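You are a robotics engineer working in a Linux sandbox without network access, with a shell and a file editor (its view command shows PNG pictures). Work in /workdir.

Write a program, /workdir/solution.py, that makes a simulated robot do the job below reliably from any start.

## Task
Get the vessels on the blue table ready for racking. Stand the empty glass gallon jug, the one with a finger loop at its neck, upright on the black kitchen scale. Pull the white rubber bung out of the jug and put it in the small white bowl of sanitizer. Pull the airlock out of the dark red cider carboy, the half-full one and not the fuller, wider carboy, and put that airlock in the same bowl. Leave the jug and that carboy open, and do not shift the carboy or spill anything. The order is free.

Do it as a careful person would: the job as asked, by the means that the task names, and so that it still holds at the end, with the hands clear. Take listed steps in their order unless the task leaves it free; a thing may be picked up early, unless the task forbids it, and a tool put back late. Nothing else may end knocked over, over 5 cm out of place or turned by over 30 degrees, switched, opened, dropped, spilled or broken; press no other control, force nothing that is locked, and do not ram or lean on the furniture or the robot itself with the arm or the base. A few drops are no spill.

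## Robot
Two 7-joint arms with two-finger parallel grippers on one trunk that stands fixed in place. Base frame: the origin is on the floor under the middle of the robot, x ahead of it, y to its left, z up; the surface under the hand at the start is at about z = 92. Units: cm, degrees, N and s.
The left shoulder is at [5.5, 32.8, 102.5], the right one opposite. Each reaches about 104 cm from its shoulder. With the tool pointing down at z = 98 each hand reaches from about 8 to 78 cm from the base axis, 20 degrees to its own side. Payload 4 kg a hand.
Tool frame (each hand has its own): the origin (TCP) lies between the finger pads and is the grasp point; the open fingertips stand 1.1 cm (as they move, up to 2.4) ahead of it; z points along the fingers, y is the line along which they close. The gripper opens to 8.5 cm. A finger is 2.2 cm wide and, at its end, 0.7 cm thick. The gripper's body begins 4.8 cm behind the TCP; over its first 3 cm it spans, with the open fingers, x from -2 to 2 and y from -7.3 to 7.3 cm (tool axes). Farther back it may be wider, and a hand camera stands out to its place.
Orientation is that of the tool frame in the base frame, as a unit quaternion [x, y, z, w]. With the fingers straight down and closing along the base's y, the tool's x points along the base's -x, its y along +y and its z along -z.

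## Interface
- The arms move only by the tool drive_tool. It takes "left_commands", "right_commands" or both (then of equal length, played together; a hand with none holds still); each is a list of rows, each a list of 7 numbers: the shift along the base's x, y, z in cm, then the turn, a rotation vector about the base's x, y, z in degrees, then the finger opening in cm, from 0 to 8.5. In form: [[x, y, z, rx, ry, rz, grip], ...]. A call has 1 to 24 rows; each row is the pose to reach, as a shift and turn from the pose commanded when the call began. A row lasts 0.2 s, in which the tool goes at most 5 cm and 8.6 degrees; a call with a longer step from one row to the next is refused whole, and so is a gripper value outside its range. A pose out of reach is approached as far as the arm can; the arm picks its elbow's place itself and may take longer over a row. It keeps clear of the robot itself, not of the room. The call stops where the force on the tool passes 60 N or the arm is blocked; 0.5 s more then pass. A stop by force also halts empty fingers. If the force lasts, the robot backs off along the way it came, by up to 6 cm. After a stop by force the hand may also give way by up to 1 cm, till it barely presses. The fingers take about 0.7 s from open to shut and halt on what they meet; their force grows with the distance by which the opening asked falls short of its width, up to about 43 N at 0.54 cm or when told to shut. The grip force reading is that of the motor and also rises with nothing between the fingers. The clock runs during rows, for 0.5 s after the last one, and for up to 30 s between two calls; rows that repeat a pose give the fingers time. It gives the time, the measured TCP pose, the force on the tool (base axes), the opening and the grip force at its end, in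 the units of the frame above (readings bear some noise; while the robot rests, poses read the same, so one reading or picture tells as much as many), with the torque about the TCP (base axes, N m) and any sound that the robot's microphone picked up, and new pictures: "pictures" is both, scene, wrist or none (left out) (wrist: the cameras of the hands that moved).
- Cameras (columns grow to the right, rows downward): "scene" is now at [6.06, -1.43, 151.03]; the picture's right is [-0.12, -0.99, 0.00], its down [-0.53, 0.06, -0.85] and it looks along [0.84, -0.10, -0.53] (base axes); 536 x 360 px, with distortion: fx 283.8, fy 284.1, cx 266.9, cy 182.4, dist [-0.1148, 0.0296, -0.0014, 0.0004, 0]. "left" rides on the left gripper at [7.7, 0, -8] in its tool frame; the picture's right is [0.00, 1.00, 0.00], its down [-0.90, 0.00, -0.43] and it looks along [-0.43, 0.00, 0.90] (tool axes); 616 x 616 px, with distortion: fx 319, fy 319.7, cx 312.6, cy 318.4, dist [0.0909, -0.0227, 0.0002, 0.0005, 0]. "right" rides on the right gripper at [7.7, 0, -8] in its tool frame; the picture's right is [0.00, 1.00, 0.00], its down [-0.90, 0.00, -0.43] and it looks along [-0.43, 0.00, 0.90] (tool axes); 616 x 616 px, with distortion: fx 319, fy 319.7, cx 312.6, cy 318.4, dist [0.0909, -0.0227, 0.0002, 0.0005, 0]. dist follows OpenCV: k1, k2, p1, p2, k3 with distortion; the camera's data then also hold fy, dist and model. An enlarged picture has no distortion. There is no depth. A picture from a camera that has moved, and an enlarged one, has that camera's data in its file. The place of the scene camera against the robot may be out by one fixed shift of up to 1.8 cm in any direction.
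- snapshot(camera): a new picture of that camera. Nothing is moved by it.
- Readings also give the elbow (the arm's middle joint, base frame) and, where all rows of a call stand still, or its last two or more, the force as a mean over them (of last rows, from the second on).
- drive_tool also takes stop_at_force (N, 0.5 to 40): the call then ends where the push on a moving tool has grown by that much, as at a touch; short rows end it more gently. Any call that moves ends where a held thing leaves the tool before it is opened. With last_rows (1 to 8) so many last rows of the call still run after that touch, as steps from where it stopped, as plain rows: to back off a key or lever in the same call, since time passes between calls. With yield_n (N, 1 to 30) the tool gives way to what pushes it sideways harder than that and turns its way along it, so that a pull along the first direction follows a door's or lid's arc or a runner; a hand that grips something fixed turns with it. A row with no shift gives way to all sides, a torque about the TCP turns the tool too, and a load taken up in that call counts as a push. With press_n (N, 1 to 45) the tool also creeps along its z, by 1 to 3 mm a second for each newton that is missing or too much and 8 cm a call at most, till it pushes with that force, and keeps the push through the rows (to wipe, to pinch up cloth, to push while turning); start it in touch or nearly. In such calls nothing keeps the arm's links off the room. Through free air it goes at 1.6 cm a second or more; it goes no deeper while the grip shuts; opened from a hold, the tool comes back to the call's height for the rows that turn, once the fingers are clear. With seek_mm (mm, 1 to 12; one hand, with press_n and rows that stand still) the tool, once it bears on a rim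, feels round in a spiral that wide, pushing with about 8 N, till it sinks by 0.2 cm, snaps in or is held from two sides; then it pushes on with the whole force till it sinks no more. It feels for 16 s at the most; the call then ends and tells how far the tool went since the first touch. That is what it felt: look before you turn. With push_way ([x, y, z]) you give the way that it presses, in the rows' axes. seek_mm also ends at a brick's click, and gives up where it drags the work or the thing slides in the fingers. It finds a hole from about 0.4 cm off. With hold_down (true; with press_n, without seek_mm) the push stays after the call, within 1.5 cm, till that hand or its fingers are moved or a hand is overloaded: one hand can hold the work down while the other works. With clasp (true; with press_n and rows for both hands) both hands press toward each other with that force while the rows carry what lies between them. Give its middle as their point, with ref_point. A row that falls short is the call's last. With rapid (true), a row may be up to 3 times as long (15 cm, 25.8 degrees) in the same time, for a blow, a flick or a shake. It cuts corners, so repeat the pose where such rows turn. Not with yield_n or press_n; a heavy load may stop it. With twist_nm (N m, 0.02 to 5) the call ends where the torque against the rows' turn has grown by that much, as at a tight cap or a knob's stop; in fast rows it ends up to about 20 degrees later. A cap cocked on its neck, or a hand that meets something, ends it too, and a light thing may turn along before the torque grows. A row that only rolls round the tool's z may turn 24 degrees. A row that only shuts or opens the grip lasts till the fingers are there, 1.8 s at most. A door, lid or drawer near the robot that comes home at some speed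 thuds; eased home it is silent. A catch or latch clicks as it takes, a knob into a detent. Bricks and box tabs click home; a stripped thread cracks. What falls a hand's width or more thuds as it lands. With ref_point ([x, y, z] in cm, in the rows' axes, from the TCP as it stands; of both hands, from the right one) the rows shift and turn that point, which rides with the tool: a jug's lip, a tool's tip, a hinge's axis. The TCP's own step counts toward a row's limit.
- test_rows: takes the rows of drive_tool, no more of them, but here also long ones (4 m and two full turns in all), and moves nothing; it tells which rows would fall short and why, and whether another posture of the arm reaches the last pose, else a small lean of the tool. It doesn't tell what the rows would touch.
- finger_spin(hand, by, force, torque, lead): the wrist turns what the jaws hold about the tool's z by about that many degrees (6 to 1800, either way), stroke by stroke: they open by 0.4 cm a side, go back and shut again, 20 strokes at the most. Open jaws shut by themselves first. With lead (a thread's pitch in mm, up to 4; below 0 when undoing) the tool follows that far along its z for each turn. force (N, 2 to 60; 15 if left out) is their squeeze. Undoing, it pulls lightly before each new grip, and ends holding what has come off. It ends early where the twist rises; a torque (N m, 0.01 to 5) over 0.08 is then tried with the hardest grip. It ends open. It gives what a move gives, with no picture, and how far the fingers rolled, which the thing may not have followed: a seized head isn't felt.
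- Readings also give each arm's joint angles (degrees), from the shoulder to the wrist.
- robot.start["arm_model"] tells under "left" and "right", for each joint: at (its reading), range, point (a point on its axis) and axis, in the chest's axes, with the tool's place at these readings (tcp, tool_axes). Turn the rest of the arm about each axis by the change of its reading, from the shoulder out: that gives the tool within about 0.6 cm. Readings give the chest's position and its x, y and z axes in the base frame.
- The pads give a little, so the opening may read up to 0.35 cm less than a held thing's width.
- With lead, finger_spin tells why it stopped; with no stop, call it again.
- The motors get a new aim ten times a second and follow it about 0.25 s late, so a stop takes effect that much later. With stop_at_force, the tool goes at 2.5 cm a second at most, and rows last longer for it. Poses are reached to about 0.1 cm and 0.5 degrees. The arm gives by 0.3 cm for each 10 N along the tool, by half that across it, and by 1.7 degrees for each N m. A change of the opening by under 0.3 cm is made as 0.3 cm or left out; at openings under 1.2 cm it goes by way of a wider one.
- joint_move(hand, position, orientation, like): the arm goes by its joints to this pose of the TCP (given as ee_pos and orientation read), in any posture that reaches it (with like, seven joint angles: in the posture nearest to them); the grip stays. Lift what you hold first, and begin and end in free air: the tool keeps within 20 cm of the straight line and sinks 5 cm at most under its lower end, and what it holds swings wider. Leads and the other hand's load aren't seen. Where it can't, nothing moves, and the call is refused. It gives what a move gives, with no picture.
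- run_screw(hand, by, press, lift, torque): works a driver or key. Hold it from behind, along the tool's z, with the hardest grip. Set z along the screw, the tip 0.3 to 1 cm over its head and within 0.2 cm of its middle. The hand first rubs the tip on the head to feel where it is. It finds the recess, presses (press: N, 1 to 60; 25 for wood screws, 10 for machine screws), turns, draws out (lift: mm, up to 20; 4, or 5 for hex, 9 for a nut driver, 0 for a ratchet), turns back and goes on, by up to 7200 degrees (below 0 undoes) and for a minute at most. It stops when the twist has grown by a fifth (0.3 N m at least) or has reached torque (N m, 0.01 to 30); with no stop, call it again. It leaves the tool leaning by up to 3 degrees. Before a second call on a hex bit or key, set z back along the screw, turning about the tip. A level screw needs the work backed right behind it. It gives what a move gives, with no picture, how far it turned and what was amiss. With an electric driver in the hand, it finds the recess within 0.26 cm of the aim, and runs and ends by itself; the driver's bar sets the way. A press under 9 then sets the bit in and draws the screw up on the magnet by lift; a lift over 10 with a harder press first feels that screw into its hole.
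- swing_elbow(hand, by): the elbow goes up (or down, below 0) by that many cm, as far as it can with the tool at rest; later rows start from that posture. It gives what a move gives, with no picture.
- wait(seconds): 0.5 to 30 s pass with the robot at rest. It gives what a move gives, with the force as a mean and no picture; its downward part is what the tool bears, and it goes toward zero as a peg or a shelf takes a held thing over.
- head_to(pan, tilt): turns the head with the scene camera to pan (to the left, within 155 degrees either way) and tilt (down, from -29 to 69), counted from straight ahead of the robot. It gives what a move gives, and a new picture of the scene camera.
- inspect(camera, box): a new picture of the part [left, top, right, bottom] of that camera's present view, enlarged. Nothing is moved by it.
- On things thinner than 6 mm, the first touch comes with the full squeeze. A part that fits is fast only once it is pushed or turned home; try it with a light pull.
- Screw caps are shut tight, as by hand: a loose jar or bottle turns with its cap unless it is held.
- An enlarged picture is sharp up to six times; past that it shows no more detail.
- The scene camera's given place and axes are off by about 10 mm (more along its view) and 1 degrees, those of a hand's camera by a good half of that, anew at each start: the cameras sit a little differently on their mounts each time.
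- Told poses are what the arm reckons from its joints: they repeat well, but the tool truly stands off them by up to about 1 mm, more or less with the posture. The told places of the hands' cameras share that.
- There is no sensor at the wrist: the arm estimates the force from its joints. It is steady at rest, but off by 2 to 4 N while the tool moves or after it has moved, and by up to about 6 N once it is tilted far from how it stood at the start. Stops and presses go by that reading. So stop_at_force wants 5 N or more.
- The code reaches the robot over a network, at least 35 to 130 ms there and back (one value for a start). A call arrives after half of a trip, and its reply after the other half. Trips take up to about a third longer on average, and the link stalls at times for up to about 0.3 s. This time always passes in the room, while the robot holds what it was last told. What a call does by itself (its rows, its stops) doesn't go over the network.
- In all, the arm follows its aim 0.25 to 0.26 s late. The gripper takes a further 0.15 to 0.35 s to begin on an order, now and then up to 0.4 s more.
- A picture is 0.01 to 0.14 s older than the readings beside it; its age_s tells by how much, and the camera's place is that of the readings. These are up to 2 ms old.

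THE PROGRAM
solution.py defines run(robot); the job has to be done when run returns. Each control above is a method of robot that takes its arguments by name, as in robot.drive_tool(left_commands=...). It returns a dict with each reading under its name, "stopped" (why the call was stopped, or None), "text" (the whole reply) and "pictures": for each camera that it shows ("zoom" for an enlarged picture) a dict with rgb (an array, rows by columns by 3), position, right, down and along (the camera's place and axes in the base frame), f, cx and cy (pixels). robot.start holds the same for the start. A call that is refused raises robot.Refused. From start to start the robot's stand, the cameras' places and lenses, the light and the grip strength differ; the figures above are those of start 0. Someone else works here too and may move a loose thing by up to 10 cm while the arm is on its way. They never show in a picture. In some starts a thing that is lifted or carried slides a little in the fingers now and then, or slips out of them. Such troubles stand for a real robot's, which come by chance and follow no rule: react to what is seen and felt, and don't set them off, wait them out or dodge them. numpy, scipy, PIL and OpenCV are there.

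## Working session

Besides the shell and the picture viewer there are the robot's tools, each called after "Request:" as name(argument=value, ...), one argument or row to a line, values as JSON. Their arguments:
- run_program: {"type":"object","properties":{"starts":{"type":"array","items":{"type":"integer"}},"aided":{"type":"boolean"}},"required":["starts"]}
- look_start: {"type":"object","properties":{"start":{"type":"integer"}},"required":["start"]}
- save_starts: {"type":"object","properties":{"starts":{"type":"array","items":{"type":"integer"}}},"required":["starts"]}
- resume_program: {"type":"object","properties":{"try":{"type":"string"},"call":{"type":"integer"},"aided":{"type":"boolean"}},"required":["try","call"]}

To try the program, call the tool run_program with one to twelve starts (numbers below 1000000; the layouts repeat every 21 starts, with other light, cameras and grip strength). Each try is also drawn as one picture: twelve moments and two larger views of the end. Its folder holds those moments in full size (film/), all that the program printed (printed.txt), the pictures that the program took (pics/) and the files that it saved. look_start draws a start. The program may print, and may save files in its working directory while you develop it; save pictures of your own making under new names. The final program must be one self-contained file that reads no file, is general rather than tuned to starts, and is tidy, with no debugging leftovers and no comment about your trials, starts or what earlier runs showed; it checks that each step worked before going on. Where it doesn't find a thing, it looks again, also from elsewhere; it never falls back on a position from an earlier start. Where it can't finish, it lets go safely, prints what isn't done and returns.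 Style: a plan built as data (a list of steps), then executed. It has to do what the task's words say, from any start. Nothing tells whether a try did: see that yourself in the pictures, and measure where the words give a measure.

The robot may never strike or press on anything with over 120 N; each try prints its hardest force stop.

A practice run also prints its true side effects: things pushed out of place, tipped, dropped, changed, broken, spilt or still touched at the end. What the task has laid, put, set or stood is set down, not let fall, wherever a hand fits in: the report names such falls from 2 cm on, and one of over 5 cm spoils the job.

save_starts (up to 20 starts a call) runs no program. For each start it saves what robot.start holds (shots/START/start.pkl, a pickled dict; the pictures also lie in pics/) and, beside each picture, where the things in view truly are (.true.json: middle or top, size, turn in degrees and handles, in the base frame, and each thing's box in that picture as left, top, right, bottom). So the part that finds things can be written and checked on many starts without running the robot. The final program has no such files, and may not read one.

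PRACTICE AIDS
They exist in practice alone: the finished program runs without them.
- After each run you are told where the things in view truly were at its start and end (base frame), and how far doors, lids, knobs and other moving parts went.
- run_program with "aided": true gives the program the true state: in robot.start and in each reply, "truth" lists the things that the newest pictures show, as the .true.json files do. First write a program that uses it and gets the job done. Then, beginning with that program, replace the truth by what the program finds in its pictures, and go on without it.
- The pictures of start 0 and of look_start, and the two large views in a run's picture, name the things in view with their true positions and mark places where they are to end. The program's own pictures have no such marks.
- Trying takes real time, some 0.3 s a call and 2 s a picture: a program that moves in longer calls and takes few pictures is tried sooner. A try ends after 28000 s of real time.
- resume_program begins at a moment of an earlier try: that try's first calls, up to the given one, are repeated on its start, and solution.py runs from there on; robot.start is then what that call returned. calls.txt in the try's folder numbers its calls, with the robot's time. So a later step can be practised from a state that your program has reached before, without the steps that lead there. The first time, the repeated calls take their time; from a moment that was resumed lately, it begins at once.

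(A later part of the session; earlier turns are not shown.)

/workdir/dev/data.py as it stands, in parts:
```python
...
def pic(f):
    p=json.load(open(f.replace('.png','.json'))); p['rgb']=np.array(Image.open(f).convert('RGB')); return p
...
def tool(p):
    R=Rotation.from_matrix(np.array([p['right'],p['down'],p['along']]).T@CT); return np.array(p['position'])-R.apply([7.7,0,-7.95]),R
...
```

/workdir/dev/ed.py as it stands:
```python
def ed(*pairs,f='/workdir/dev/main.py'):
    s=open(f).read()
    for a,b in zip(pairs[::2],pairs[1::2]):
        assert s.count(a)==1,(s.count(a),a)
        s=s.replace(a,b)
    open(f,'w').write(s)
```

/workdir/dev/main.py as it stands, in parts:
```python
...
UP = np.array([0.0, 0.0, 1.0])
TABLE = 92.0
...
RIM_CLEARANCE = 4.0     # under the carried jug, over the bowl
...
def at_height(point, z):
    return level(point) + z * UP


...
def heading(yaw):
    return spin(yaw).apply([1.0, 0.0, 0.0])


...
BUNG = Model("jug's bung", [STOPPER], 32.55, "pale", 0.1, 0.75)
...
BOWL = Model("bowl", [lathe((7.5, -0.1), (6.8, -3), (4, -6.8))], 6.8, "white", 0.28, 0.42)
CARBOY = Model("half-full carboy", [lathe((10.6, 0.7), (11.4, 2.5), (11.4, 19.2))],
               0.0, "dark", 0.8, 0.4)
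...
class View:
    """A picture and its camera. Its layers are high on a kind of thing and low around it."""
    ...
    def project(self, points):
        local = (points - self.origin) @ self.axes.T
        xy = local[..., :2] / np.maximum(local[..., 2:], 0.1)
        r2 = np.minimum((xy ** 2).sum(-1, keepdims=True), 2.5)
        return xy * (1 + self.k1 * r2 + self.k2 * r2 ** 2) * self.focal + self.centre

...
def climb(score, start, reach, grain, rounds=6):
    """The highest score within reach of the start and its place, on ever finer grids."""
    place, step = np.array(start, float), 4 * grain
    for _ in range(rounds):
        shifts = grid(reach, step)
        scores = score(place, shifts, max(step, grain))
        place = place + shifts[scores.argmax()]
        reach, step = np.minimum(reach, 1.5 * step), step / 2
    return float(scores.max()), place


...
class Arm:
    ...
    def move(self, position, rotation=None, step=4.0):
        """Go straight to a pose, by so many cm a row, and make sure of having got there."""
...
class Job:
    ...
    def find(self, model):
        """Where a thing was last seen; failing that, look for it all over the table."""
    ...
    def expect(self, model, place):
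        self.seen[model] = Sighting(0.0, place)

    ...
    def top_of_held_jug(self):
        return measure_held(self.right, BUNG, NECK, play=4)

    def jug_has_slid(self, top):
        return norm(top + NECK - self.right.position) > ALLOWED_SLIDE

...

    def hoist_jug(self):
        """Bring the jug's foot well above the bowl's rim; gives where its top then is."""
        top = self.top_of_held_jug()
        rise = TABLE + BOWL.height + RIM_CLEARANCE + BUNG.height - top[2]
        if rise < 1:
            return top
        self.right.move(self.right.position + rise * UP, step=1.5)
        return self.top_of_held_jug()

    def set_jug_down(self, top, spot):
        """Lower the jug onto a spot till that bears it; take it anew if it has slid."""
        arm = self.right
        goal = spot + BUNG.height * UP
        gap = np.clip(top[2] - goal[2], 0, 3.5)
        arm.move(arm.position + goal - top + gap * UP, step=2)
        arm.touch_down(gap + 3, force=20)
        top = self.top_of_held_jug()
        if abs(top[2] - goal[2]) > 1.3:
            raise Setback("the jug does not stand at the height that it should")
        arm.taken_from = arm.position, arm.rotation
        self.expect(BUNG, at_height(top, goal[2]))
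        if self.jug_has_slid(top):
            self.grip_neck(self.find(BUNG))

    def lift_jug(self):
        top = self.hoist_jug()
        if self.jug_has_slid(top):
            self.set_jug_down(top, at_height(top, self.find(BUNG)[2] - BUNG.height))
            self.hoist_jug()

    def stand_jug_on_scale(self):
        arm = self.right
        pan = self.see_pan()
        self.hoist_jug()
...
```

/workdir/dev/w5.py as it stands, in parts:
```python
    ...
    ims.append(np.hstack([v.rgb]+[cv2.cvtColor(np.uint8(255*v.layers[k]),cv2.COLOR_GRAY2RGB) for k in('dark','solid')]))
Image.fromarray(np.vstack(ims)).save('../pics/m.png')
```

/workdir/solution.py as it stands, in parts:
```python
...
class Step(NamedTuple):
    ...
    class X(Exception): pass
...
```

```bash
cd /workdir/dev && sed -n '18,40p;94,150p' main.py && sed -n '/^class Job/,$p' main.py | sed -n '84,106p;168,275p'; awk 'length>100' main.py; python3 - <<'E'
import re,ast
s=open('main.py').read(); t=ast.parse(s)
names={n.name for n in ast.walk(t) if isinstance(n,(ast.FunctionDef,ast.ClassDef))}|{x.id for n in t.body if isinstance(n,ast.Assign) for x in n.targets}|{a.asname or a.name for n in t.body if isinstance(n,(ast.Import,ast.ImportFrom)) for a in n.names}
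print('used once:',[n for n in names if len(re.findall(r'\b'+n+r'\b',s))<2])
E
```

```text
UP = np.array([0.0, 0.0, 1.0])
TABLE = 92.0
TRAVEL_HEIGHT = TABLE + 42
WORKSPACE = (60, 0)
WORKSPACE_REACH = (32, 72)
ATTEMPTS = 5

NECK = -4.5 * UP        # where the jug is held, from the top of its seated bung
NECK_WIDTH = 4.35
ALLOWED_SLIDE = 0.7
RIM_CLEARANCE = 4.0     # under the carried jug, over the bowl
CARBOY_BERTH = 24.0     # between the axes of the carried jug and the carboy
ARM_GIVE = 0.06         # cm for each N of vertical load on a level hand

HEAD_LOOKOUTS = [(0, 35), (35, 35), (-35, 35)]                  # pan, tilt
HAND_LOOKOUTS = [(45, 48, -40), (40, 38, -15), (42, 48, -65)]   # x, y, yaw; mirrored on the right
AIRLOCK_LOOKOUTS = [46, 30, 15]                                 # yaw

RIGHT_SHOULDER = np.array([5.5, -32.8, 102.5])
ELBOW_OUT = [-90, 35, -95, 60, -15, 100, 60]
# The corners of an open finger's pad, in the tool frame.
PAD = np.array(list(product((-1.05, 1.05), (4.25, 4.88), (-2.65, 1.0))))

    return rings + np.sign(rings) * [length / 2 - corner, width / 2 - corner, 0]


# ---------------------------------------------------------------- the things

@dataclass(frozen=True, eq=False)
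class Model:
    """What a thing looks like."""
    name: str
    parts: list             # convex solids, as points round the thing's origin
    height: float           # of that origin over the table
    layer: str              # the layer of a View in which the thing stands out
    grain: float            # how closely the solids match it
    least_score: float
    yaws: range = range(1)


# The bung and the airlock have their origin at the top of their white stopper.
STOPPER = lathe((1.8, 0), (2.0, -0.3), (1.55, -3.4))
STOPPER_HEAD = lathe((1.8, 0), (2.0, -0.3), (1.75, -2.1))
STOPPER_ANY_WAY_UP = lathe(*[(1.9 * np.cos(a), 1.9 * np.sin(a)) for a in np.linspace(-1.3, 1.3, 7)])
AIRLOCK_CAP = lathe((1.9, 8.8), (1.9, 7.9))

BUNG = Model("jug's bung", [STOPPER], 32.55, "pale", 0.1, 0.75)
AIRLOCK = Model("airlock", [STOPPER_HEAD, AIRLOCK_CAP], 44.9, "pale", 0.2, 0.55)
SOAKING_STOPPER = Model("stopper", [STOPPER_ANY_WAY_UP], 3.8, "pale", 0.25, 0.42)
BOWL = Model("bowl", [lathe((7.5, -0.1), (6.8, -3), (4, -6.8))], 6.8, "white", 0.28, 0.42)
CARBOY = Model("half-full carboy", [lathe((10.6, 0.7), (11.4, 2.5), (11.4, 19.2))],
               0.0, "dark", 0.8, 0.4)
SCALE = Model("scale", [slab(22, 17, 2, -0.1, -1.5)], 1.8, "solid", 0.35, 0.5, range(0, 180, 18))
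DISPLAY = Model("scale's display", [slab(2.4, 6, 0.1, 0)], 1.8, "pale", 0.2, 0.6)
DISPLAY_OFFSET = 8.7    # along the scale, from its middle
PAN_OFFSET = -1.8
LOADED_WRITING = 4.3    # a weight in grams is written longer than this, a zero shorter


@dataclass(frozen=True, eq=False)
class Plug:
    """A thing that goes from a vessel's mouth into the bowl."""
    model: Model
    middle: float           # height of its middle over its origin
    grasp: Rotation         # of the hand at the vessel
    hold: np.ndarray        # the grasp point, from its origin
    width: float            # between the fingers
    play: int               # how far it can slide down and still be held
    laying: Rotation        # of the hand in the bowl
    spot: np.ndarray        # where its middle comes to rest, from the middle of the bowl's rim


BUNG_PLUG = Plug(BUNG, middle=-1.7, grasp=pointing(-50, 60), hold=np.array([-0.29, 0.34, 0.58]),
                 width=3.9, play=0, laying=pointing(-45, 66), spot=np.array([-0.8, 1.55, -4.0]))
AIRLOCK_PLUG = Plug(AIRLOCK, middle=2.7, grasp=pointing(28, 14), hold=3.4 * UP,
                    width=3.5, play=2, laying=pointing(25, 74), spot=np.array([1.4, -1.4, -0.4]))


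# ---------------------------------------------------------------- vision

    def watch_scale(self):
        """Post the left hand where it sees the scale and is out of the jug's way."""
        self.home_in(self.left, SCALE, [(np.array([-12, 25, 34]), pointing(-62, 28))])

    def see_display(self):
        view = self.left.look()
        self.track(SCALE, view)
        _, middle, axis = self.seen[SCALE]
        ends = [fit([view], DISPLAY, middle + DISPLAY_OFFSET * heading(yaw), (1, 1, 0), yaw)
                for yaw in (axis, axis + 180)]
        return view, best(ends)

    def see_pan(self):
        """The middle of the scale's pan, which lies toward the end without the display."""
        _, display = self.see_display()
        offset = PAN_OFFSET if display.score >= DISPLAY.least_score else 0
        return self.find(SCALE) + offset * heading(display.yaw)

    def check_scale(self):
        """The display must show a number of several digits, not the zero of an empty pan."""
        self.watch_scale()
        if writing_length(*self.see_display()) < LOADED_WRITING:
            raise Setback("the scale does not show the jug's weight")
    def stand_jug_on_scale(self):
        arm = self.right
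        pan = self.see_pan()
        self.hoist_jug()
        start, goal = arm.position, at_height(pan, arm.position[2])
        carboy = at_height(self.find(CARBOY), start[2])
        nearest = min(np.linspace(start, goal), key=lambda point: norm(point - carboy))
        if norm(nearest - carboy) < CARBOY_BERTH:
            detour = carboy + (CARBOY_BERTH + 1) * unit(nearest - carboy)
            arm.move(detour, neck_grasp(detour), step=3)
        arm.move(goal, neck_grasp(goal), step=3)
        if self.track(SCALE, self.left.look()) > 1.5:
            raise Setback("the scale has moved")
        self.set_jug_down(self.top_of_held_jug(), pan)

    def release_jug(self):
        self.right.release()
        self.right.park()

    # ---- the bung and the airlock

    def grip_plug(self, plug, arm, stations):
        """Take a plug in its vessel's mouth. False if it has come out and slipped away."""
        if arm.holding:
            return True
        arm.opening = Arm.OPEN
        try:
            place = self.home_in(arm, plug.model, stations)
        except Unseen:
            if plug in self.carrier:
                return False
            raise
        arm.opening = plug.width + 2.5
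        arm.move(place + plug.hold, step=1.5)
        arm.grip(plug.width)
        self.carrier[plug] = arm
        return True

    def lift_out(self, plug):
        """Lift a loosened plug clear of its vessel."""
        arm = self.carrier[plug]
        arm.move(arm.taken_from[0] + 8 * UP, step=1)

    def ease_bung_out(self):
        """Pull the bung up little by little while the right hand keeps the jug down."""
        left, right = self.left, self.right
        neck_height = right.taken_from[0][2]
        seated = left.taken_from[0][2] - neck_height
        for _ in range(16):
            sink = 1.3 * max(0, right.position[2] - neck_height)
            reply = self.link.call("drive_tool", left_commands=left.rows(0.4 * UP, 2),
                                   right_commands=right.rows(-sink * UP, 2))
            left.feel()
            if not left.holding:
                raise Setback("the fingers slipped off the bung")
            if "pop" in reply["text"] or left.position[2] - right.position[2] > seated + 1.5:
                return
            if reply["stopped"]:
                break
        raise Setback("the bung does not come loose")

    def pull_bung(self):
        neck = self.right.taken_from[0]
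        self.expect(BUNG, at_height(neck, TABLE + SCALE.height + BUNG.height))
        station = BUNG_PLUG.hold - 7 * along(BUNG_PLUG.grasp), BUNG_PLUG.grasp
        if self.grip_plug(BUNG_PLUG, self.left, [station]):
            self.ease_bung_out()
            self.lift_out(BUNG_PLUG)

    def pull_airlock(self):
        arm, hold, grasp = self.right, AIRLOCK_PLUG.hold, AIRLOCK_PLUG.grasp
        if not arm.holding:
            arm.park()
            self.seen.pop(CARBOY, None)
            self.expect(AIRLOCK, self.find(CARBOY) + AIRLOCK.height * UP)
        yaw = next(self.airlock_yaws)
        stations = [(hold - 20 * along(pointing(yaw, 8)), pointing(yaw, 14)),
                    (hold - 8 * along(grasp), grasp)]
        if self.grip_plug(AIRLOCK_PLUG, arm, stations):
            self.expect(CARBOY, at_height(arm.position, TABLE))
            arm.move(arm.position + 1.5 * UP, step=0.25)
            self.lift_out(AIRLOCK_PLUG)

    def hover_over_bowl(self, plug, *offsets):
        """Travel level till near the bowl, then sink toward it; gives the middle of its rim."""
        arm = self.carrier[plug]
        way = level(self.find(BOWL) - arm.position)
        if norm(way) > 15:
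            arm.move(arm.position + way - 12 * unit(way))
        overview = 16 * UP - 7 * unit(level(along(plug.laying)))
        return self.home_in(arm, BOWL, [(offset, plug.laying) for offset in (overview, *offsets)])

    def lower_into_bowl(self, plug):
        arm, tilt = self.carrier[plug], plug.laying * plug.grasp.inv()
        self.hover_over_bowl(plug)
        origin = measure_held(arm, plug.model, plug.hold, plug.play, tilt)
        rest = plug.spot + arm.position - origin - tilt.apply(plug.middle * UP)
        rest = rest + self.hover_over_bowl(plug, at_height(rest, 7))
        arm.move(rest + 2.5 * UP, step=2)
        arm.touch_down(6.5, force=6)
        if arm.position[2] < rest[2] + 1.5:
            arm.set_opening(arm.width + 1.1)
        arm.move(arm.position + 9 * UP, step=2)
        if arm.holding:
            raise Setback(f"the {plug.model.name} met something too high up in the bowl")

    def put_in_bowl(self, plug):
        """Afterwards the bowl must hold a white stopper for each plug pulled so far."""
used once: ['run']
```

```bash
cd /workdir/dev && python3 - <<'E'
from ed import ed
s=open('main.py').read()
def cut(a,b):
    i=s.index(a); j=s.index(b,i); return s[i:j]
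ed('''            self.expect(CARBOY, at_height(arm.position, TABLE))
''','',
cut('    def hoist_jug(self)','    def set_jug_down'),
'''    def hoist_jug(self):
        """Bring the jug's foot well above the bowl's rim."""
        rise = TABLE + BOWL.height + RIM_CLEARANCE + BUNG.height - self.top_of_held_jug()[2]
        if rise > 1:
            self.right.move(self.right.position + rise * UP, step=1.5)

''',
cut('    def lift_jug(self)','    def stand_jug_on_scale'),
'''    def lift_jug(self):
        """Check the grip before and after the lift; a jug that has slid is set down again."""
        for _ in range(2):
            top = self.top_of_held_jug()
            if self.jug_has_slid(top):
                self.set_jug_down(top, at_height(top, self.find(BUNG)[2] - BUNG.height))
            self.hoist_jug()

''',
'''"""The highest score within reach of the start and its place, on ever finer grids."""''','''"""The highest score round the start and its place, on ever finer grids."""''')
E
python3 -c "import main" && cp main.py ../solution.py && cp main.py main_v3.py
```

```text
(no output)
```

Request:
run_program(
  starts=[55,56,57,58,59,60,61,62,63,64,65,66],
)

```text
start 55: the program ran to its end; ended at 159 s after 101 calls; force stops 0; side effects: none; picture: runs/020_start55/film.png
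truly, at the start (base frame, cm): gallon jug with bung middle [53.0, -27.0, 107.2], turned 90.0 degrees; kitchen scale pan top [47.2, 27.0, 93.8], turned 90.0 degrees; red cider carboy middle [76.7, -0.9, 113.4], turned 94.0 degrees; airlock middle [76.7, -0.9, 139.6], turned 94.0 degrees; weighing bowl middle [49.0, 0.0, 95.4], turned 90.0 degrees; rubber bung middle [53.0, -27.0, 122.9], turned 90.0 degrees; kitchen scale middle [49.0, 27.0, 92.9], turned 90.0 degrees; kitchen scale tare button middle [57.6, 32.5, 93.9], slid to -0.0 (shut 0.0, open 0.2); hose end middle [66.7, 17.7, 92.6], turned 155.0 degrees; clear hose middle [56.6, 64.1, 92.6]
truly, at the end (base frame, cm): gallon jug with bung middle [46.7, 26.8, 109.0], turned 116.0 degrees; kitchen scale pan top [47.2, 27.0, 93.8], turned 90.0 degrees; red cider carboy middle [76.7, -0.9, 113.4], turned 94.0 degrees; airlock middle [50.5, -0.9, 97.9], turned 101.0 degrees; weighing bowl middle [49.0, 0.0, 95.4], turned 90.0 degrees; clear hose middle [56.6, 64.1, 92.6]; kitchen scale tare button middle [57.6, 32.5, 93.9], slid to -0.0 (shut 0.0, open 0.2); kitchen scale middle [49.0, 27.0, 92.9], turned 90.0 degrees
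truly, parts that move: kitchen scale tare button slides from 0 (shut) to 2 (open) mm: -0 at the start, -0 to -0 on the way, -0 at the end
Done: the jug stands on the scale; the bung and the airlock are in the bowl.

start 56: the program ran to its end; ended at 148 s after 102 calls; force stops 0; side effects: none; picture: runs/020_start56/film.png
truly, at the start (base frame, cm): gallon jug with bung middle [53.0, -27.0, 107.2], turned 90.0 degrees; kitchen scale pan top [47.2, 27.0, 93.8], turned 90.0 degrees; red cider carboy middle [76.7, -0.9, 113.4], turned 94.0 degrees; airlock middle [76.7, -0.9, 139.6], turned 94.0 degrees; weighing bowl middle [49.0, 0.0, 95.4], turned 90.0 degrees; rubber bung middle [53.0, -27.0, 122.9], turned 90.0 degrees; kitchen scale middle [49.0, 27.0, 92.9], turned 90.0 degrees; kitchen scale tare button middle [57.6, 32.5, 93.9], slid to -0.0 (shut 0.0, open 0.2); hose end middle [66.7, 17.7, 92.6], turned 155.0 degrees; clear hose middle [56.6, 64.1, 92.6]
truly, at the end (base frame, cm): gallon jug with bung middle [47.1, 27.4, 109.0], turned 117.0 degrees; kitchen scale pan top [47.2, 27.0, 93.8], turned 90.0 degrees; red cider carboy middle [76.7, -0.9, 113.4], turned 94.0 degrees; airlock middle [50.4, -0.7, 97.9], turned 94.0 degrees; weighing bowl middle [48.9, 0.1, 95.4], turned 88.0 degrees; clear hose middle [56.6, 64.1, 92.6]; kitchen scale tare button middle [57.6, 32.5, 93.9], slid to -0.0 (shut 0.0, open 0.2); kitchen scale middle [49.0, 27.0, 92.9], turned 90.0 degrees
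truly, parts that move: kitchen scale tare button slides from 0 (shut) to 2 (open) mm: -0 at the start, -0 to -0 on the way, -0 at the end
Done: the jug stands on the scale; the bung and the airlock are in the bowl.

start 57: the program ran to its end; ended at 147 s after 100 calls; force stops 0; side effects: none; picture: runs/020_start57/film.png
truly, at the start (base frame, cm): gallon jug with bung middle [53.0, -27.0, 107.2], turned 90.0 degrees; kitchen scale pan top [47.2, 27.0, 93.8], turned 90.0 degrees; red cider carboy middle [76.7, -0.9, 113.4], turned 94.0 degrees; airlock middle [76.7, -0.9, 139.6], turned 94.0 degrees; weighing bowl middle [49.0, 0.0, 95.4], turned 90.0 degrees; rubber bung middle [53.0, -27.0, 122.9], turned 90.0 degrees; kitchen scale middle [49.0, 27.0, 92.9], turned 90.0 degrees; kitchen scale tare button middle [57.6, 32.5, 93.9], slid to -0.0 (shut 0.0, open 0.2); hose end middle [66.7, 17.7, 92.6], turned 155.0 degrees; clear hose middle [56.6, 64.1, 92.6]
truly, at the end (base frame, cm): gallon jug with bung middle [46.6, 26.9, 109.0], turned 117.0 degrees; kitchen scale pan top [47.2, 27.0, 93.8], turned 90.0 degrees; red cider carboy middle [76.7, -0.9, 113.4], turned 94.0 degrees; airlock middle [50.5, -0.9, 97.9], turned 98.0 degrees; weighing bowl middle [49.0, 0.0, 95.4], turned 90.0 degrees; clear hose middle [56.6, 64.1, 92.6]; kitchen scale tare button middle [57.6, 32.5, 93.9], slid to -0.0 (shut 0.0, open 0.2); kitchen scale middle [49.0, 27.0, 92.9], turned 90.0 degrees
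truly, parts that move: kitchen scale tare button slides from 0 (shut) to 2 (open) mm: -0 at the start, -0 to -0 on the way, -0 at the end
Done: the jug stands on the scale; the bung and the airlock are in the bowl.

start 58: the program ran to its end; ended at 153 s after 101 calls; force stops 0; side effects: none; picture: runs/020_start58/film.png
truly, at the start (base frame, cm): gallon jug with bung middle [53.0, -27.0, 107.2], turned 90.0 degrees; kitchen scale pan top [47.2, 27.0, 93.8], turned 90.0 degrees; red cider carboy middle [76.7, -0.9, 113.4], turned 94.0 degrees; airlock middle [76.7, -0.9, 139.6], turned 94.0 degrees; weighing bowl middle [49.0, 0.0, 95.4], turned 90.0 degrees; rubber bung middle [53.0, -27.0, 122.9], turned 90.0 degrees; kitchen scale middle [49.0, 27.0, 92.9], turned 90.0 degrees; kitchen scale tare button middle [57.6, 32.5, 93.9], slid to -0.0 (shut 0.0, open 0.2); hose end middle [66.7, 17.7, 92.6], turned 155.0 degrees; clear hose middle [56.6, 64.1, 92.6]
truly, at the end (base frame, cm): gallon jug with bung middle [47.1, 26.2, 109.0], turned 117.0 degrees; red cider carboy middle [76.7, -0.9, 113.4], turned 94.0 degrees; airlock middle [50.6, -0.9, 97.8], turned 101.0 degrees; weighing bowl middle [49.0, 0.0, 95.4], turned 90.0 degrees; clear hose middle [56.6, 64.1, 92.6]; kitchen scale tare button middle [57.6, 32.5, 93.9], slid to -0.0 (shut 0.0, open 0.2); kitchen scale middle [49.0, 27.0, 92.9], turned 90.0 degrees
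truly, parts that move: kitchen scale tare button slides from 0 (shut) to 2 (open) mm: -0 at the start, -0 to -0 on the way, -0 at the end
Done: the jug stands on the scale; the bung and the airlock are in the bowl.

start 59: the program ran to its end; ended at 165 s after 111 calls; force stops 0; side effects: none; picture: runs/020_start59/film.png
truly, at the start (base frame, cm): gallon jug with bung middle [53.0, -27.0, 107.2], turned 90.0 degrees; kitchen scale pan top [47.2, 27.0, 93.8], turned 90.0 degrees; red cider carboy middle [76.7, -0.9, 113.4], turned 94.0 degrees; airlock middle [76.7, -0.9, 139.6], turned 94.0 degrees; weighing bowl middle [49.0, 0.0, 95.4], turned 90.0 degrees; rubber bung middle [53.0, -27.0, 122.9], turned 90.0 degrees; kitchen scale middle [49.0, 27.0, 92.9], turned 90.0 degrees; kitchen scale tare button middle [57.6, 32.5, 93.9], slid to -0.0 (shut 0.0, open 0.2); hose end middle [66.7, 17.7, 92.6], turned 155.0 degrees; clear hose middle [56.6, 64.1, 92.6]
truly, at the end (base frame, cm): gallon jug with bung middle [47.4, 26.2, 109.0], turned 119.0 degrees; kitchen scale pan top [47.2, 27.0, 93.8], turned 90.0 degrees; red cider carboy middle [76.7, -0.9, 113.4], turned 94.0 degrees; airlock middle [50.8, -1.2, 98.0], turned 107.0 degrees; weighing bowl middle [49.0, 0.0, 95.4], turned 90.0 degrees; clear hose middle [56.6, 64.1, 92.6]; kitchen scale tare button middle [57.6, 32.5, 93.9], slid to -0.0 (shut 0.0, open 0.2); kitchen scale middle [49.0, 27.0, 92.9], turned 90.0 degrees
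truly, parts that move: kitchen scale tare button slides from 0 (shut) to 2 (open) mm: -0 at the start, -0 to -0 on the way, -0 at the end
Done: the jug stands on the scale; the bung and the airlock are in the bowl.

start 60: the program ran to its end; ended at 165 s after 109 calls; force stops 0; side effects: none; picture: runs/020_start60/film.png
truly, at the start (base frame, cm): gallon jug with bung middle [53.0, -27.0, 107.2], turned 90.0 degrees; kitchen scale pan top [47.2, 27.0, 93.8], turned 90.0 degrees; red cider carboy middle [76.7, -0.9, 113.4], turned 94.0 degrees; airlock middle [76.7, -0.9, 139.6], turned 94.0 degrees; weighing bowl middle [49.0, 0.0, 95.4], turned 90.0 degrees; rubber bung middle [53.0, -27.0, 122.9], turned 90.0 degrees; kitchen scale middle [49.0, 27.0, 92.9], turned 90.0 degrees; kitchen scale tare button middle [57.6, 32.5, 93.9], slid to -0.0 (shut 0.0, open 0.2); hose end middle [66.7, 17.7, 92.6], turned 155.0 degrees; clear hose middle [56.6, 64.1, 92.6]
truly, at the end (base frame, cm): gallon jug with bung middle [47.3, 26.0, 109.0], turned 119.0 degrees; kitchen scale pan top [47.2, 27.0, 93.8], turned 90.0 degrees; red cider carboy middle [76.7, -0.9, 113.4], turned 94.0 degrees; airlock middle [50.7, -0.8, 97.8], turned 96.0 degrees; weighing bowl middle [49.0, 0.1, 95.4], turned 90.0 degrees; clear hose middle [56.6, 64.1, 92.6]; kitchen scale tare button middle [57.6, 32.5, 93.9], slid to -0.0 (shut 0.0, open 0.2); kitchen scale middle [49.0, 27.0, 92.9], turned 90.0 degrees
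truly, parts that move: kitchen scale tare button slides from 0 (shut) to 2 (open) mm: -0 at the start, -0 to -0 on the way, -0 at the end
Done: the jug stands on the scale; the bung and the airlock are in the bowl.

start 61: the program ran to its end; ended at 145 s after 100 calls; force stops 0; side effects: none; picture: runs/020_start61/film.png
truly, at the start (base frame, cm): gallon jug with bung middle [53.0, -27.0, 107.2], turned 90.0 degrees; kitchen scale pan top [47.2, 27.0, 93.8], turned 90.0 degrees; red cider carboy middle [76.7, -0.9, 113.4], turned 94.0 degrees; airlock middle [76.7, -0.9, 139.6], turned 94.0 degrees; weighing bowl middle [49.0, 0.0, 95.4], turned 90.0 degrees; rubber bung middle [53.0, -27.0, 122.9], turned 90.0 degrees; kitchen scale middle [49.0, 27.0, 92.9], turned 90.0 degrees; kitchen scale tare button middle [57.6, 32.5, 93.9], slid to -0.0 (shut 0.0, open 0.2); hose end middle [66.7, 17.7, 92.6], turned 155.0 degrees; clear hose middle [56.6, 64.1, 92.6]
truly, at the end (base frame, cm): gallon jug with bung middle [47.4, 26.9, 109.0], turned 115.0 degrees; kitchen scale pan top [47.2, 27.0, 93.8], turned 90.0 degrees; red cider carboy middle [76.7, -0.9, 113.4], turned 94.0 degrees; airlock middle [50.7, -0.7, 97.7], turned 96.0 degrees; weighing bowl middle [49.0, 0.0, 95.4], turned 90.0 degrees; clear hose middle [56.6, 64.1, 92.6]; kitchen scale tare button middle [57.6, 32.5, 93.9], slid to -0.0 (shut 0.0, open 0.2); kitchen scale middle [49.0, 27.0, 92.9], turned 90.0 degrees
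truly, parts that move: kitchen scale tare button slides from 0 (shut) to 2 (open) mm: -0 at the start, -0 to -0 on the way, -0 at the end
Done: the jug stands on the scale; the bung and the airlock are in the bowl.

start 62: the program ran to its end; ended at 141 s after 98 calls; force stops 0; side effects: none; picture: runs/020_start62/film.png
truly, at the start (base frame, cm): gallon jug with bung middle [53.0, -27.0, 107.2], turned 90.0 degrees; kitchen scale pan top [47.2, 27.0, 93.8], turned 90.0 degrees; red cider carboy middle [76.7, -0.9, 113.4], turned 94.0 degrees; airlock middle [76.7, -0.9, 139.6], turned 94.0 degrees; weighing bowl middle [49.0, 0.0, 95.4], turned 90.0 degrees; rubber bung middle [53.0, -27.0, 122.9], turned 90.0 degrees; kitchen scale middle [49.0, 27.0, 92.9], turned 90.0 degrees; kitchen scale tare button middle [57.6, 32.5, 93.9], slid to -0.0 (shut 0.0, open 0.2); hose end middle [66.7, 17.7, 92.6], turned 155.0 degrees; clear hose middle [56.6, 64.1, 92.6]
truly, at the end (base frame, cm): gallon jug with bung middle [46.9, 26.7, 109.0], turned 117.0 degrees; kitchen scale pan top [47.2, 27.0, 93.8], turned 90.0 degrees; red cider carboy middle [76.7, -0.9, 113.4], turned 94.0 degrees; airlock middle [50.5, -0.8, 97.9], turned 100.0 degrees; weighing bowl middle [49.0, 0.0, 95.4], turned 90.0 degrees; clear hose middle [56.6, 64.1, 92.6]; kitchen scale tare button middle [57.6, 32.5, 93.9], slid to -0.0 (shut 0.0, open 0.2); kitchen scale middle [49.0, 27.0, 92.9], turned 90.0 degrees
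truly, parts that move: kitchen scale tare button slides from 0 (shut) to 2 (open) mm: -0 at the start, -0 to -0 on the way, -0 at the end
Done: the jug stands on the scale; the bung and the airlock are in the bowl.

start 63: the program ran to its end; ended at 144 s after 101 calls; force stops 0; side effects: none; picture: runs/020_start63/film.png
truly, at the start (base frame, cm): gallon jug with bung middle [48.0, -32.0, 107.2], turned 90.0 degrees; kitchen scale pan top [42.2, 22.0, 93.8], turned 90.0 degrees; red cider carboy middle [71.7, -5.9, 113.4], turned 94.0 degrees; airlock middle [71.7, -5.9, 139.6], turned 94.0 degrees; weighing bowl middle [44.0, -5.0, 95.4], turned 90.0 degrees; rubber bung middle [48.0, -32.0, 122.9], turned 90.0 degrees; kitchen scale middle [44.0, 22.0, 92.9], turned 90.0 degrees; kitchen scale tare button middle [52.6, 27.5, 93.9], slid to -0.0 (shut 0.0, open 0.2); clear hose middle [51.6, 59.1, 92.6]; hose end middle [61.7, 12.7, 92.6], turned 155.0 degrees
truly, at the end (base frame, cm): gallon jug with bung middle [42.5, 21.4, 109.0], turned 119.0 degrees; kitchen scale pan top [42.2, 22.0, 93.8], turned 90.0 degrees; red cider carboy middle [71.7, -5.9, 113.4], turned 94.0 degrees; airlock middle [45.6, -5.9, 97.9], turned 101.0 degrees; weighing bowl middle [44.0, -5.0, 95.4], turned 90.0 degrees; clear hose middle [51.6, 59.1, 92.6]; kitchen scale tare button middle [52.6, 27.5, 93.9], slid to -0.0 (shut 0.0, open 0.2); kitchen scale middle [44.0, 22.0, 92.9], turned 90.0 degrees
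truly, parts that move: kitchen scale tare button slides from 0 (shut) to 2 (open) mm: -0 at the start, -0 to -0 on the way, -0 at the end
Done: the jug stands on the scale; the bung and the airlock are in the bowl.

start 64: the program ran to its end; ended at 157 s after 103 calls; force stops 0; side effects: none; picture: runs/020_start64/film.png
truly, at the start (base frame, cm): gallon jug with bung middle [53.0, -32.0, 107.2], turned 90.0 degrees; kitchen scale pan top [47.2, 22.0, 93.8], turned 90.0 degrees; red cider carboy middle [76.7, -5.9, 113.4], turned 94.0 degrees; airlock middle [76.7, -5.9, 139.6], turned 94.0 degrees; weighing bowl middle [49.0, -5.0, 95.4], turned 90.0 degrees; rubber bung middle [53.0, -32.0, 122.9], turned 90.0 degrees; kitchen scale middle [49.0, 22.0, 92.9], turned 90.0 degrees; kitchen scale tare button middle [57.6, 27.5, 93.9], slid to -0.0 (shut 0.0, open 0.2); clear hose middle [56.6, 59.1, 92.6]
truly, at the end (base frame, cm): gallon jug with bung middle [47.7, 21.6, 109.0], turned 118.0 degrees; kitchen scale pan top [47.2, 22.0, 93.8], turned 90.0 degrees; red cider carboy middle [76.7, -5.9, 113.4], turned 94.0 degrees; airlock middle [50.7, -5.8, 97.9], turned 104.0 degrees; weighing bowl middle [49.0, -4.8, 95.4], turned 90.0 degrees; clear hose middle [56.6, 59.1, 92.6]; kitchen scale tare button middle [57.6, 27.5, 93.9], slid to -0.0 (shut 0.0, open 0.2); kitchen scale middle [49.0, 22.0, 92.9], turned 90.0 degrees
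truly, parts that move: kitchen scale tare button slides from 0 (shut) to 2 (open) mm: -0 at the start, -0 to -0 on the way, -0 at the end
Done: the jug stands on the scale; the bung and the airlock are in the bowl.

start 65: the program ran to its end; ended at 145 s after 100 calls; force stops 0; side effects: none; picture: runs/020_start65/film.png
truly, at the start (base frame, cm): gallon jug with bung middle [53.0, -27.0, 107.2], turned 90.0 degrees; kitchen scale pan top [47.2, 27.0, 93.8], turned 90.0 degrees; red cider carboy middle [76.7, -0.9, 113.4], turned 94.0 degrees; airlock middle [76.7, -0.9, 139.6], turned 94.0 degrees; weighing bowl middle [49.0, 0.0, 95.4], turned 90.0 degrees; rubber bung middle [53.0, -27.0, 122.9], turned 90.0 degrees; kitchen scale middle [49.0, 27.0, 92.9], turned 90.0 degrees; kitchen scale tare button middle [57.6, 32.5, 93.9], slid to -0.0 (shut 0.0, open 0.2); hose end middle [66.7, 17.7, 92.6], turned 155.0 degrees; clear hose middle [56.6, 64.1, 92.6]
truly, at the end (base frame, cm): gallon jug with bung middle [47.1, 26.9, 109.0], turned 118.0 degrees; kitchen scale pan top [47.2, 27.0, 93.8], turned 90.0 degrees; red cider carboy middle [76.7, -0.9, 113.4], turned 94.0 degrees; airlock middle [50.4, -0.9, 97.9], turned 98.0 degrees; weighing bowl middle [49.0, 0.0, 95.4], turned 90.0 degrees; clear hose middle [56.6, 64.1, 92.6]; kitchen scale tare button middle [57.6, 32.5, 93.9], slid to -0.0 (shut 0.0, open 0.2); kitchen scale middle [49.0, 27.0, 92.9], turned 90.0 degrees
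truly, parts that move: kitchen scale tare button slides from 0 (shut) to 2 (open) mm: -0 at the start, -0 to -0 on the way, -0 at the end
Done: the jug stands on the scale; the bung and the airlock are in the bowl.

start 66: the program ran to its end; ended at 146 s after 104 calls; force stops 0; side effects: none; picture: runs/020_start66/film.png
truly, at the start (base frame, cm): gallon jug with bung middle [48.0, -32.0, 107.2], turned 90.0 degrees; kitchen scale pan top [42.2, 22.0, 93.8], turned 90.0 degrees; red cider carboy middle [71.7, -5.9, 113.4], turned 94.0 degrees; airlock middle [71.7, -5.9, 139.6], turned 94.0 degrees; weighing bowl middle [44.0, -5.0, 95.4], turned 90.0 degrees; rubber bung middle [48.0, -32.0, 122.9], turned 90.0 degrees; kitchen scale middle [44.0, 22.0, 92.9], turned 90.0 degrees; kitchen scale tare button middle [52.6, 27.5, 93.9], slid to -0.0 (shut 0.0, open 0.2); clear hose middle [51.6, 59.1, 92.6]
truly, at the end (base frame, cm): gallon jug with bung middle [41.5, 21.8, 109.0], turned 119.0 degrees; kitchen scale pan top [42.2, 22.0, 93.8], turned 90.0 degrees; red cider carboy middle [71.7, -5.9, 113.4], turned 94.0 degrees; airlock middle [45.6, -5.6, 97.8], turned 101.0 degrees; weighing bowl middle [44.0, -4.8, 95.4], turned 88.0 degrees; clear hose middle [51.6, 59.1, 92.6]; kitchen scale tare button middle [52.6, 27.5, 93.9], slid to -0.0 (shut 0.0, open 0.2); kitchen scale middle [44.0, 22.0, 92.9], turned 90.0 degrees
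truly, parts that move: kitchen scale tare button slides from 0 (shut) to 2 (open) mm: -0 at the start, -0 to -0 on the way, -0 at the end
Done: the jug stands on the scale; the bung and the airlock are in the bowl.
```

```bash
cd /workdir; cmp solution.py dev/main.py; cut -c1-110 runs/020_start59/calls.txt | sed -n '24,48p'; cd dev; cat > w9.py <<'E'
from d2 import *
A,B=[],[]
for d in sys.argv[1:]:
    r=sorted(glob.glob(d+'/pics/*_right.png'))[-1]; l=sorted(glob.glob(d+'/pics/*_left.png'))[-1]
    p=pic(r); pos,R=tool(p); rim=pos-16*UP+7*heading(25); u=View(p).project(rim[None])[0]; h=p['f']*.42
    a=np.array(Image.open(r).convert('RGB').crop((u[0]-h,u[1]-h,u[0]+h,u[1]+h)).resize((250,250)))
    cv2.putText(a,d.split('start')[-1],(4,20),0,.7,(255,255,0),2); A.append(a)
    B.append(np.array(Image.open(l).convert('RGB').crop((90,60,530,500)).resize((250,250))))
rows=[np.hstack(X[i:i+6]) for i in (0,6) for X in (A,B)]
Image.fromarray(np.vstack(rows)).save('../pics/m.png')
E
python3 w9.py ../runs/020*
```

```text
24 44.8 s drive_tool
25 44.8 s snapshot
26 45.0 s snapshot
27 47.3 s drive_tool
28 48.2 s drive_tool
29 48.3 s snapshot
30 49.4 s drive_tool
31 53.2 s drive_tool
32 53.2 s snapshot
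33 54.7 s drive_tool
34 57.1 s drive_tool
35 58.3 s drive_tool
36 60.4 s drive_tool
37 60.5 s snapshot
38 62.7 s drive_tool
39 63.7 s drive_tool
40 63.8 s snapshot
41 64.0 s snapshot
42 69.0 s drive_tool
43 69.1 s snapshot
44 69.3 s snapshot
45 71.4 s drive_tool
46 75.4 s drive_tool
47 75.4 s snapshot
48 76.9 s drive_tool
```

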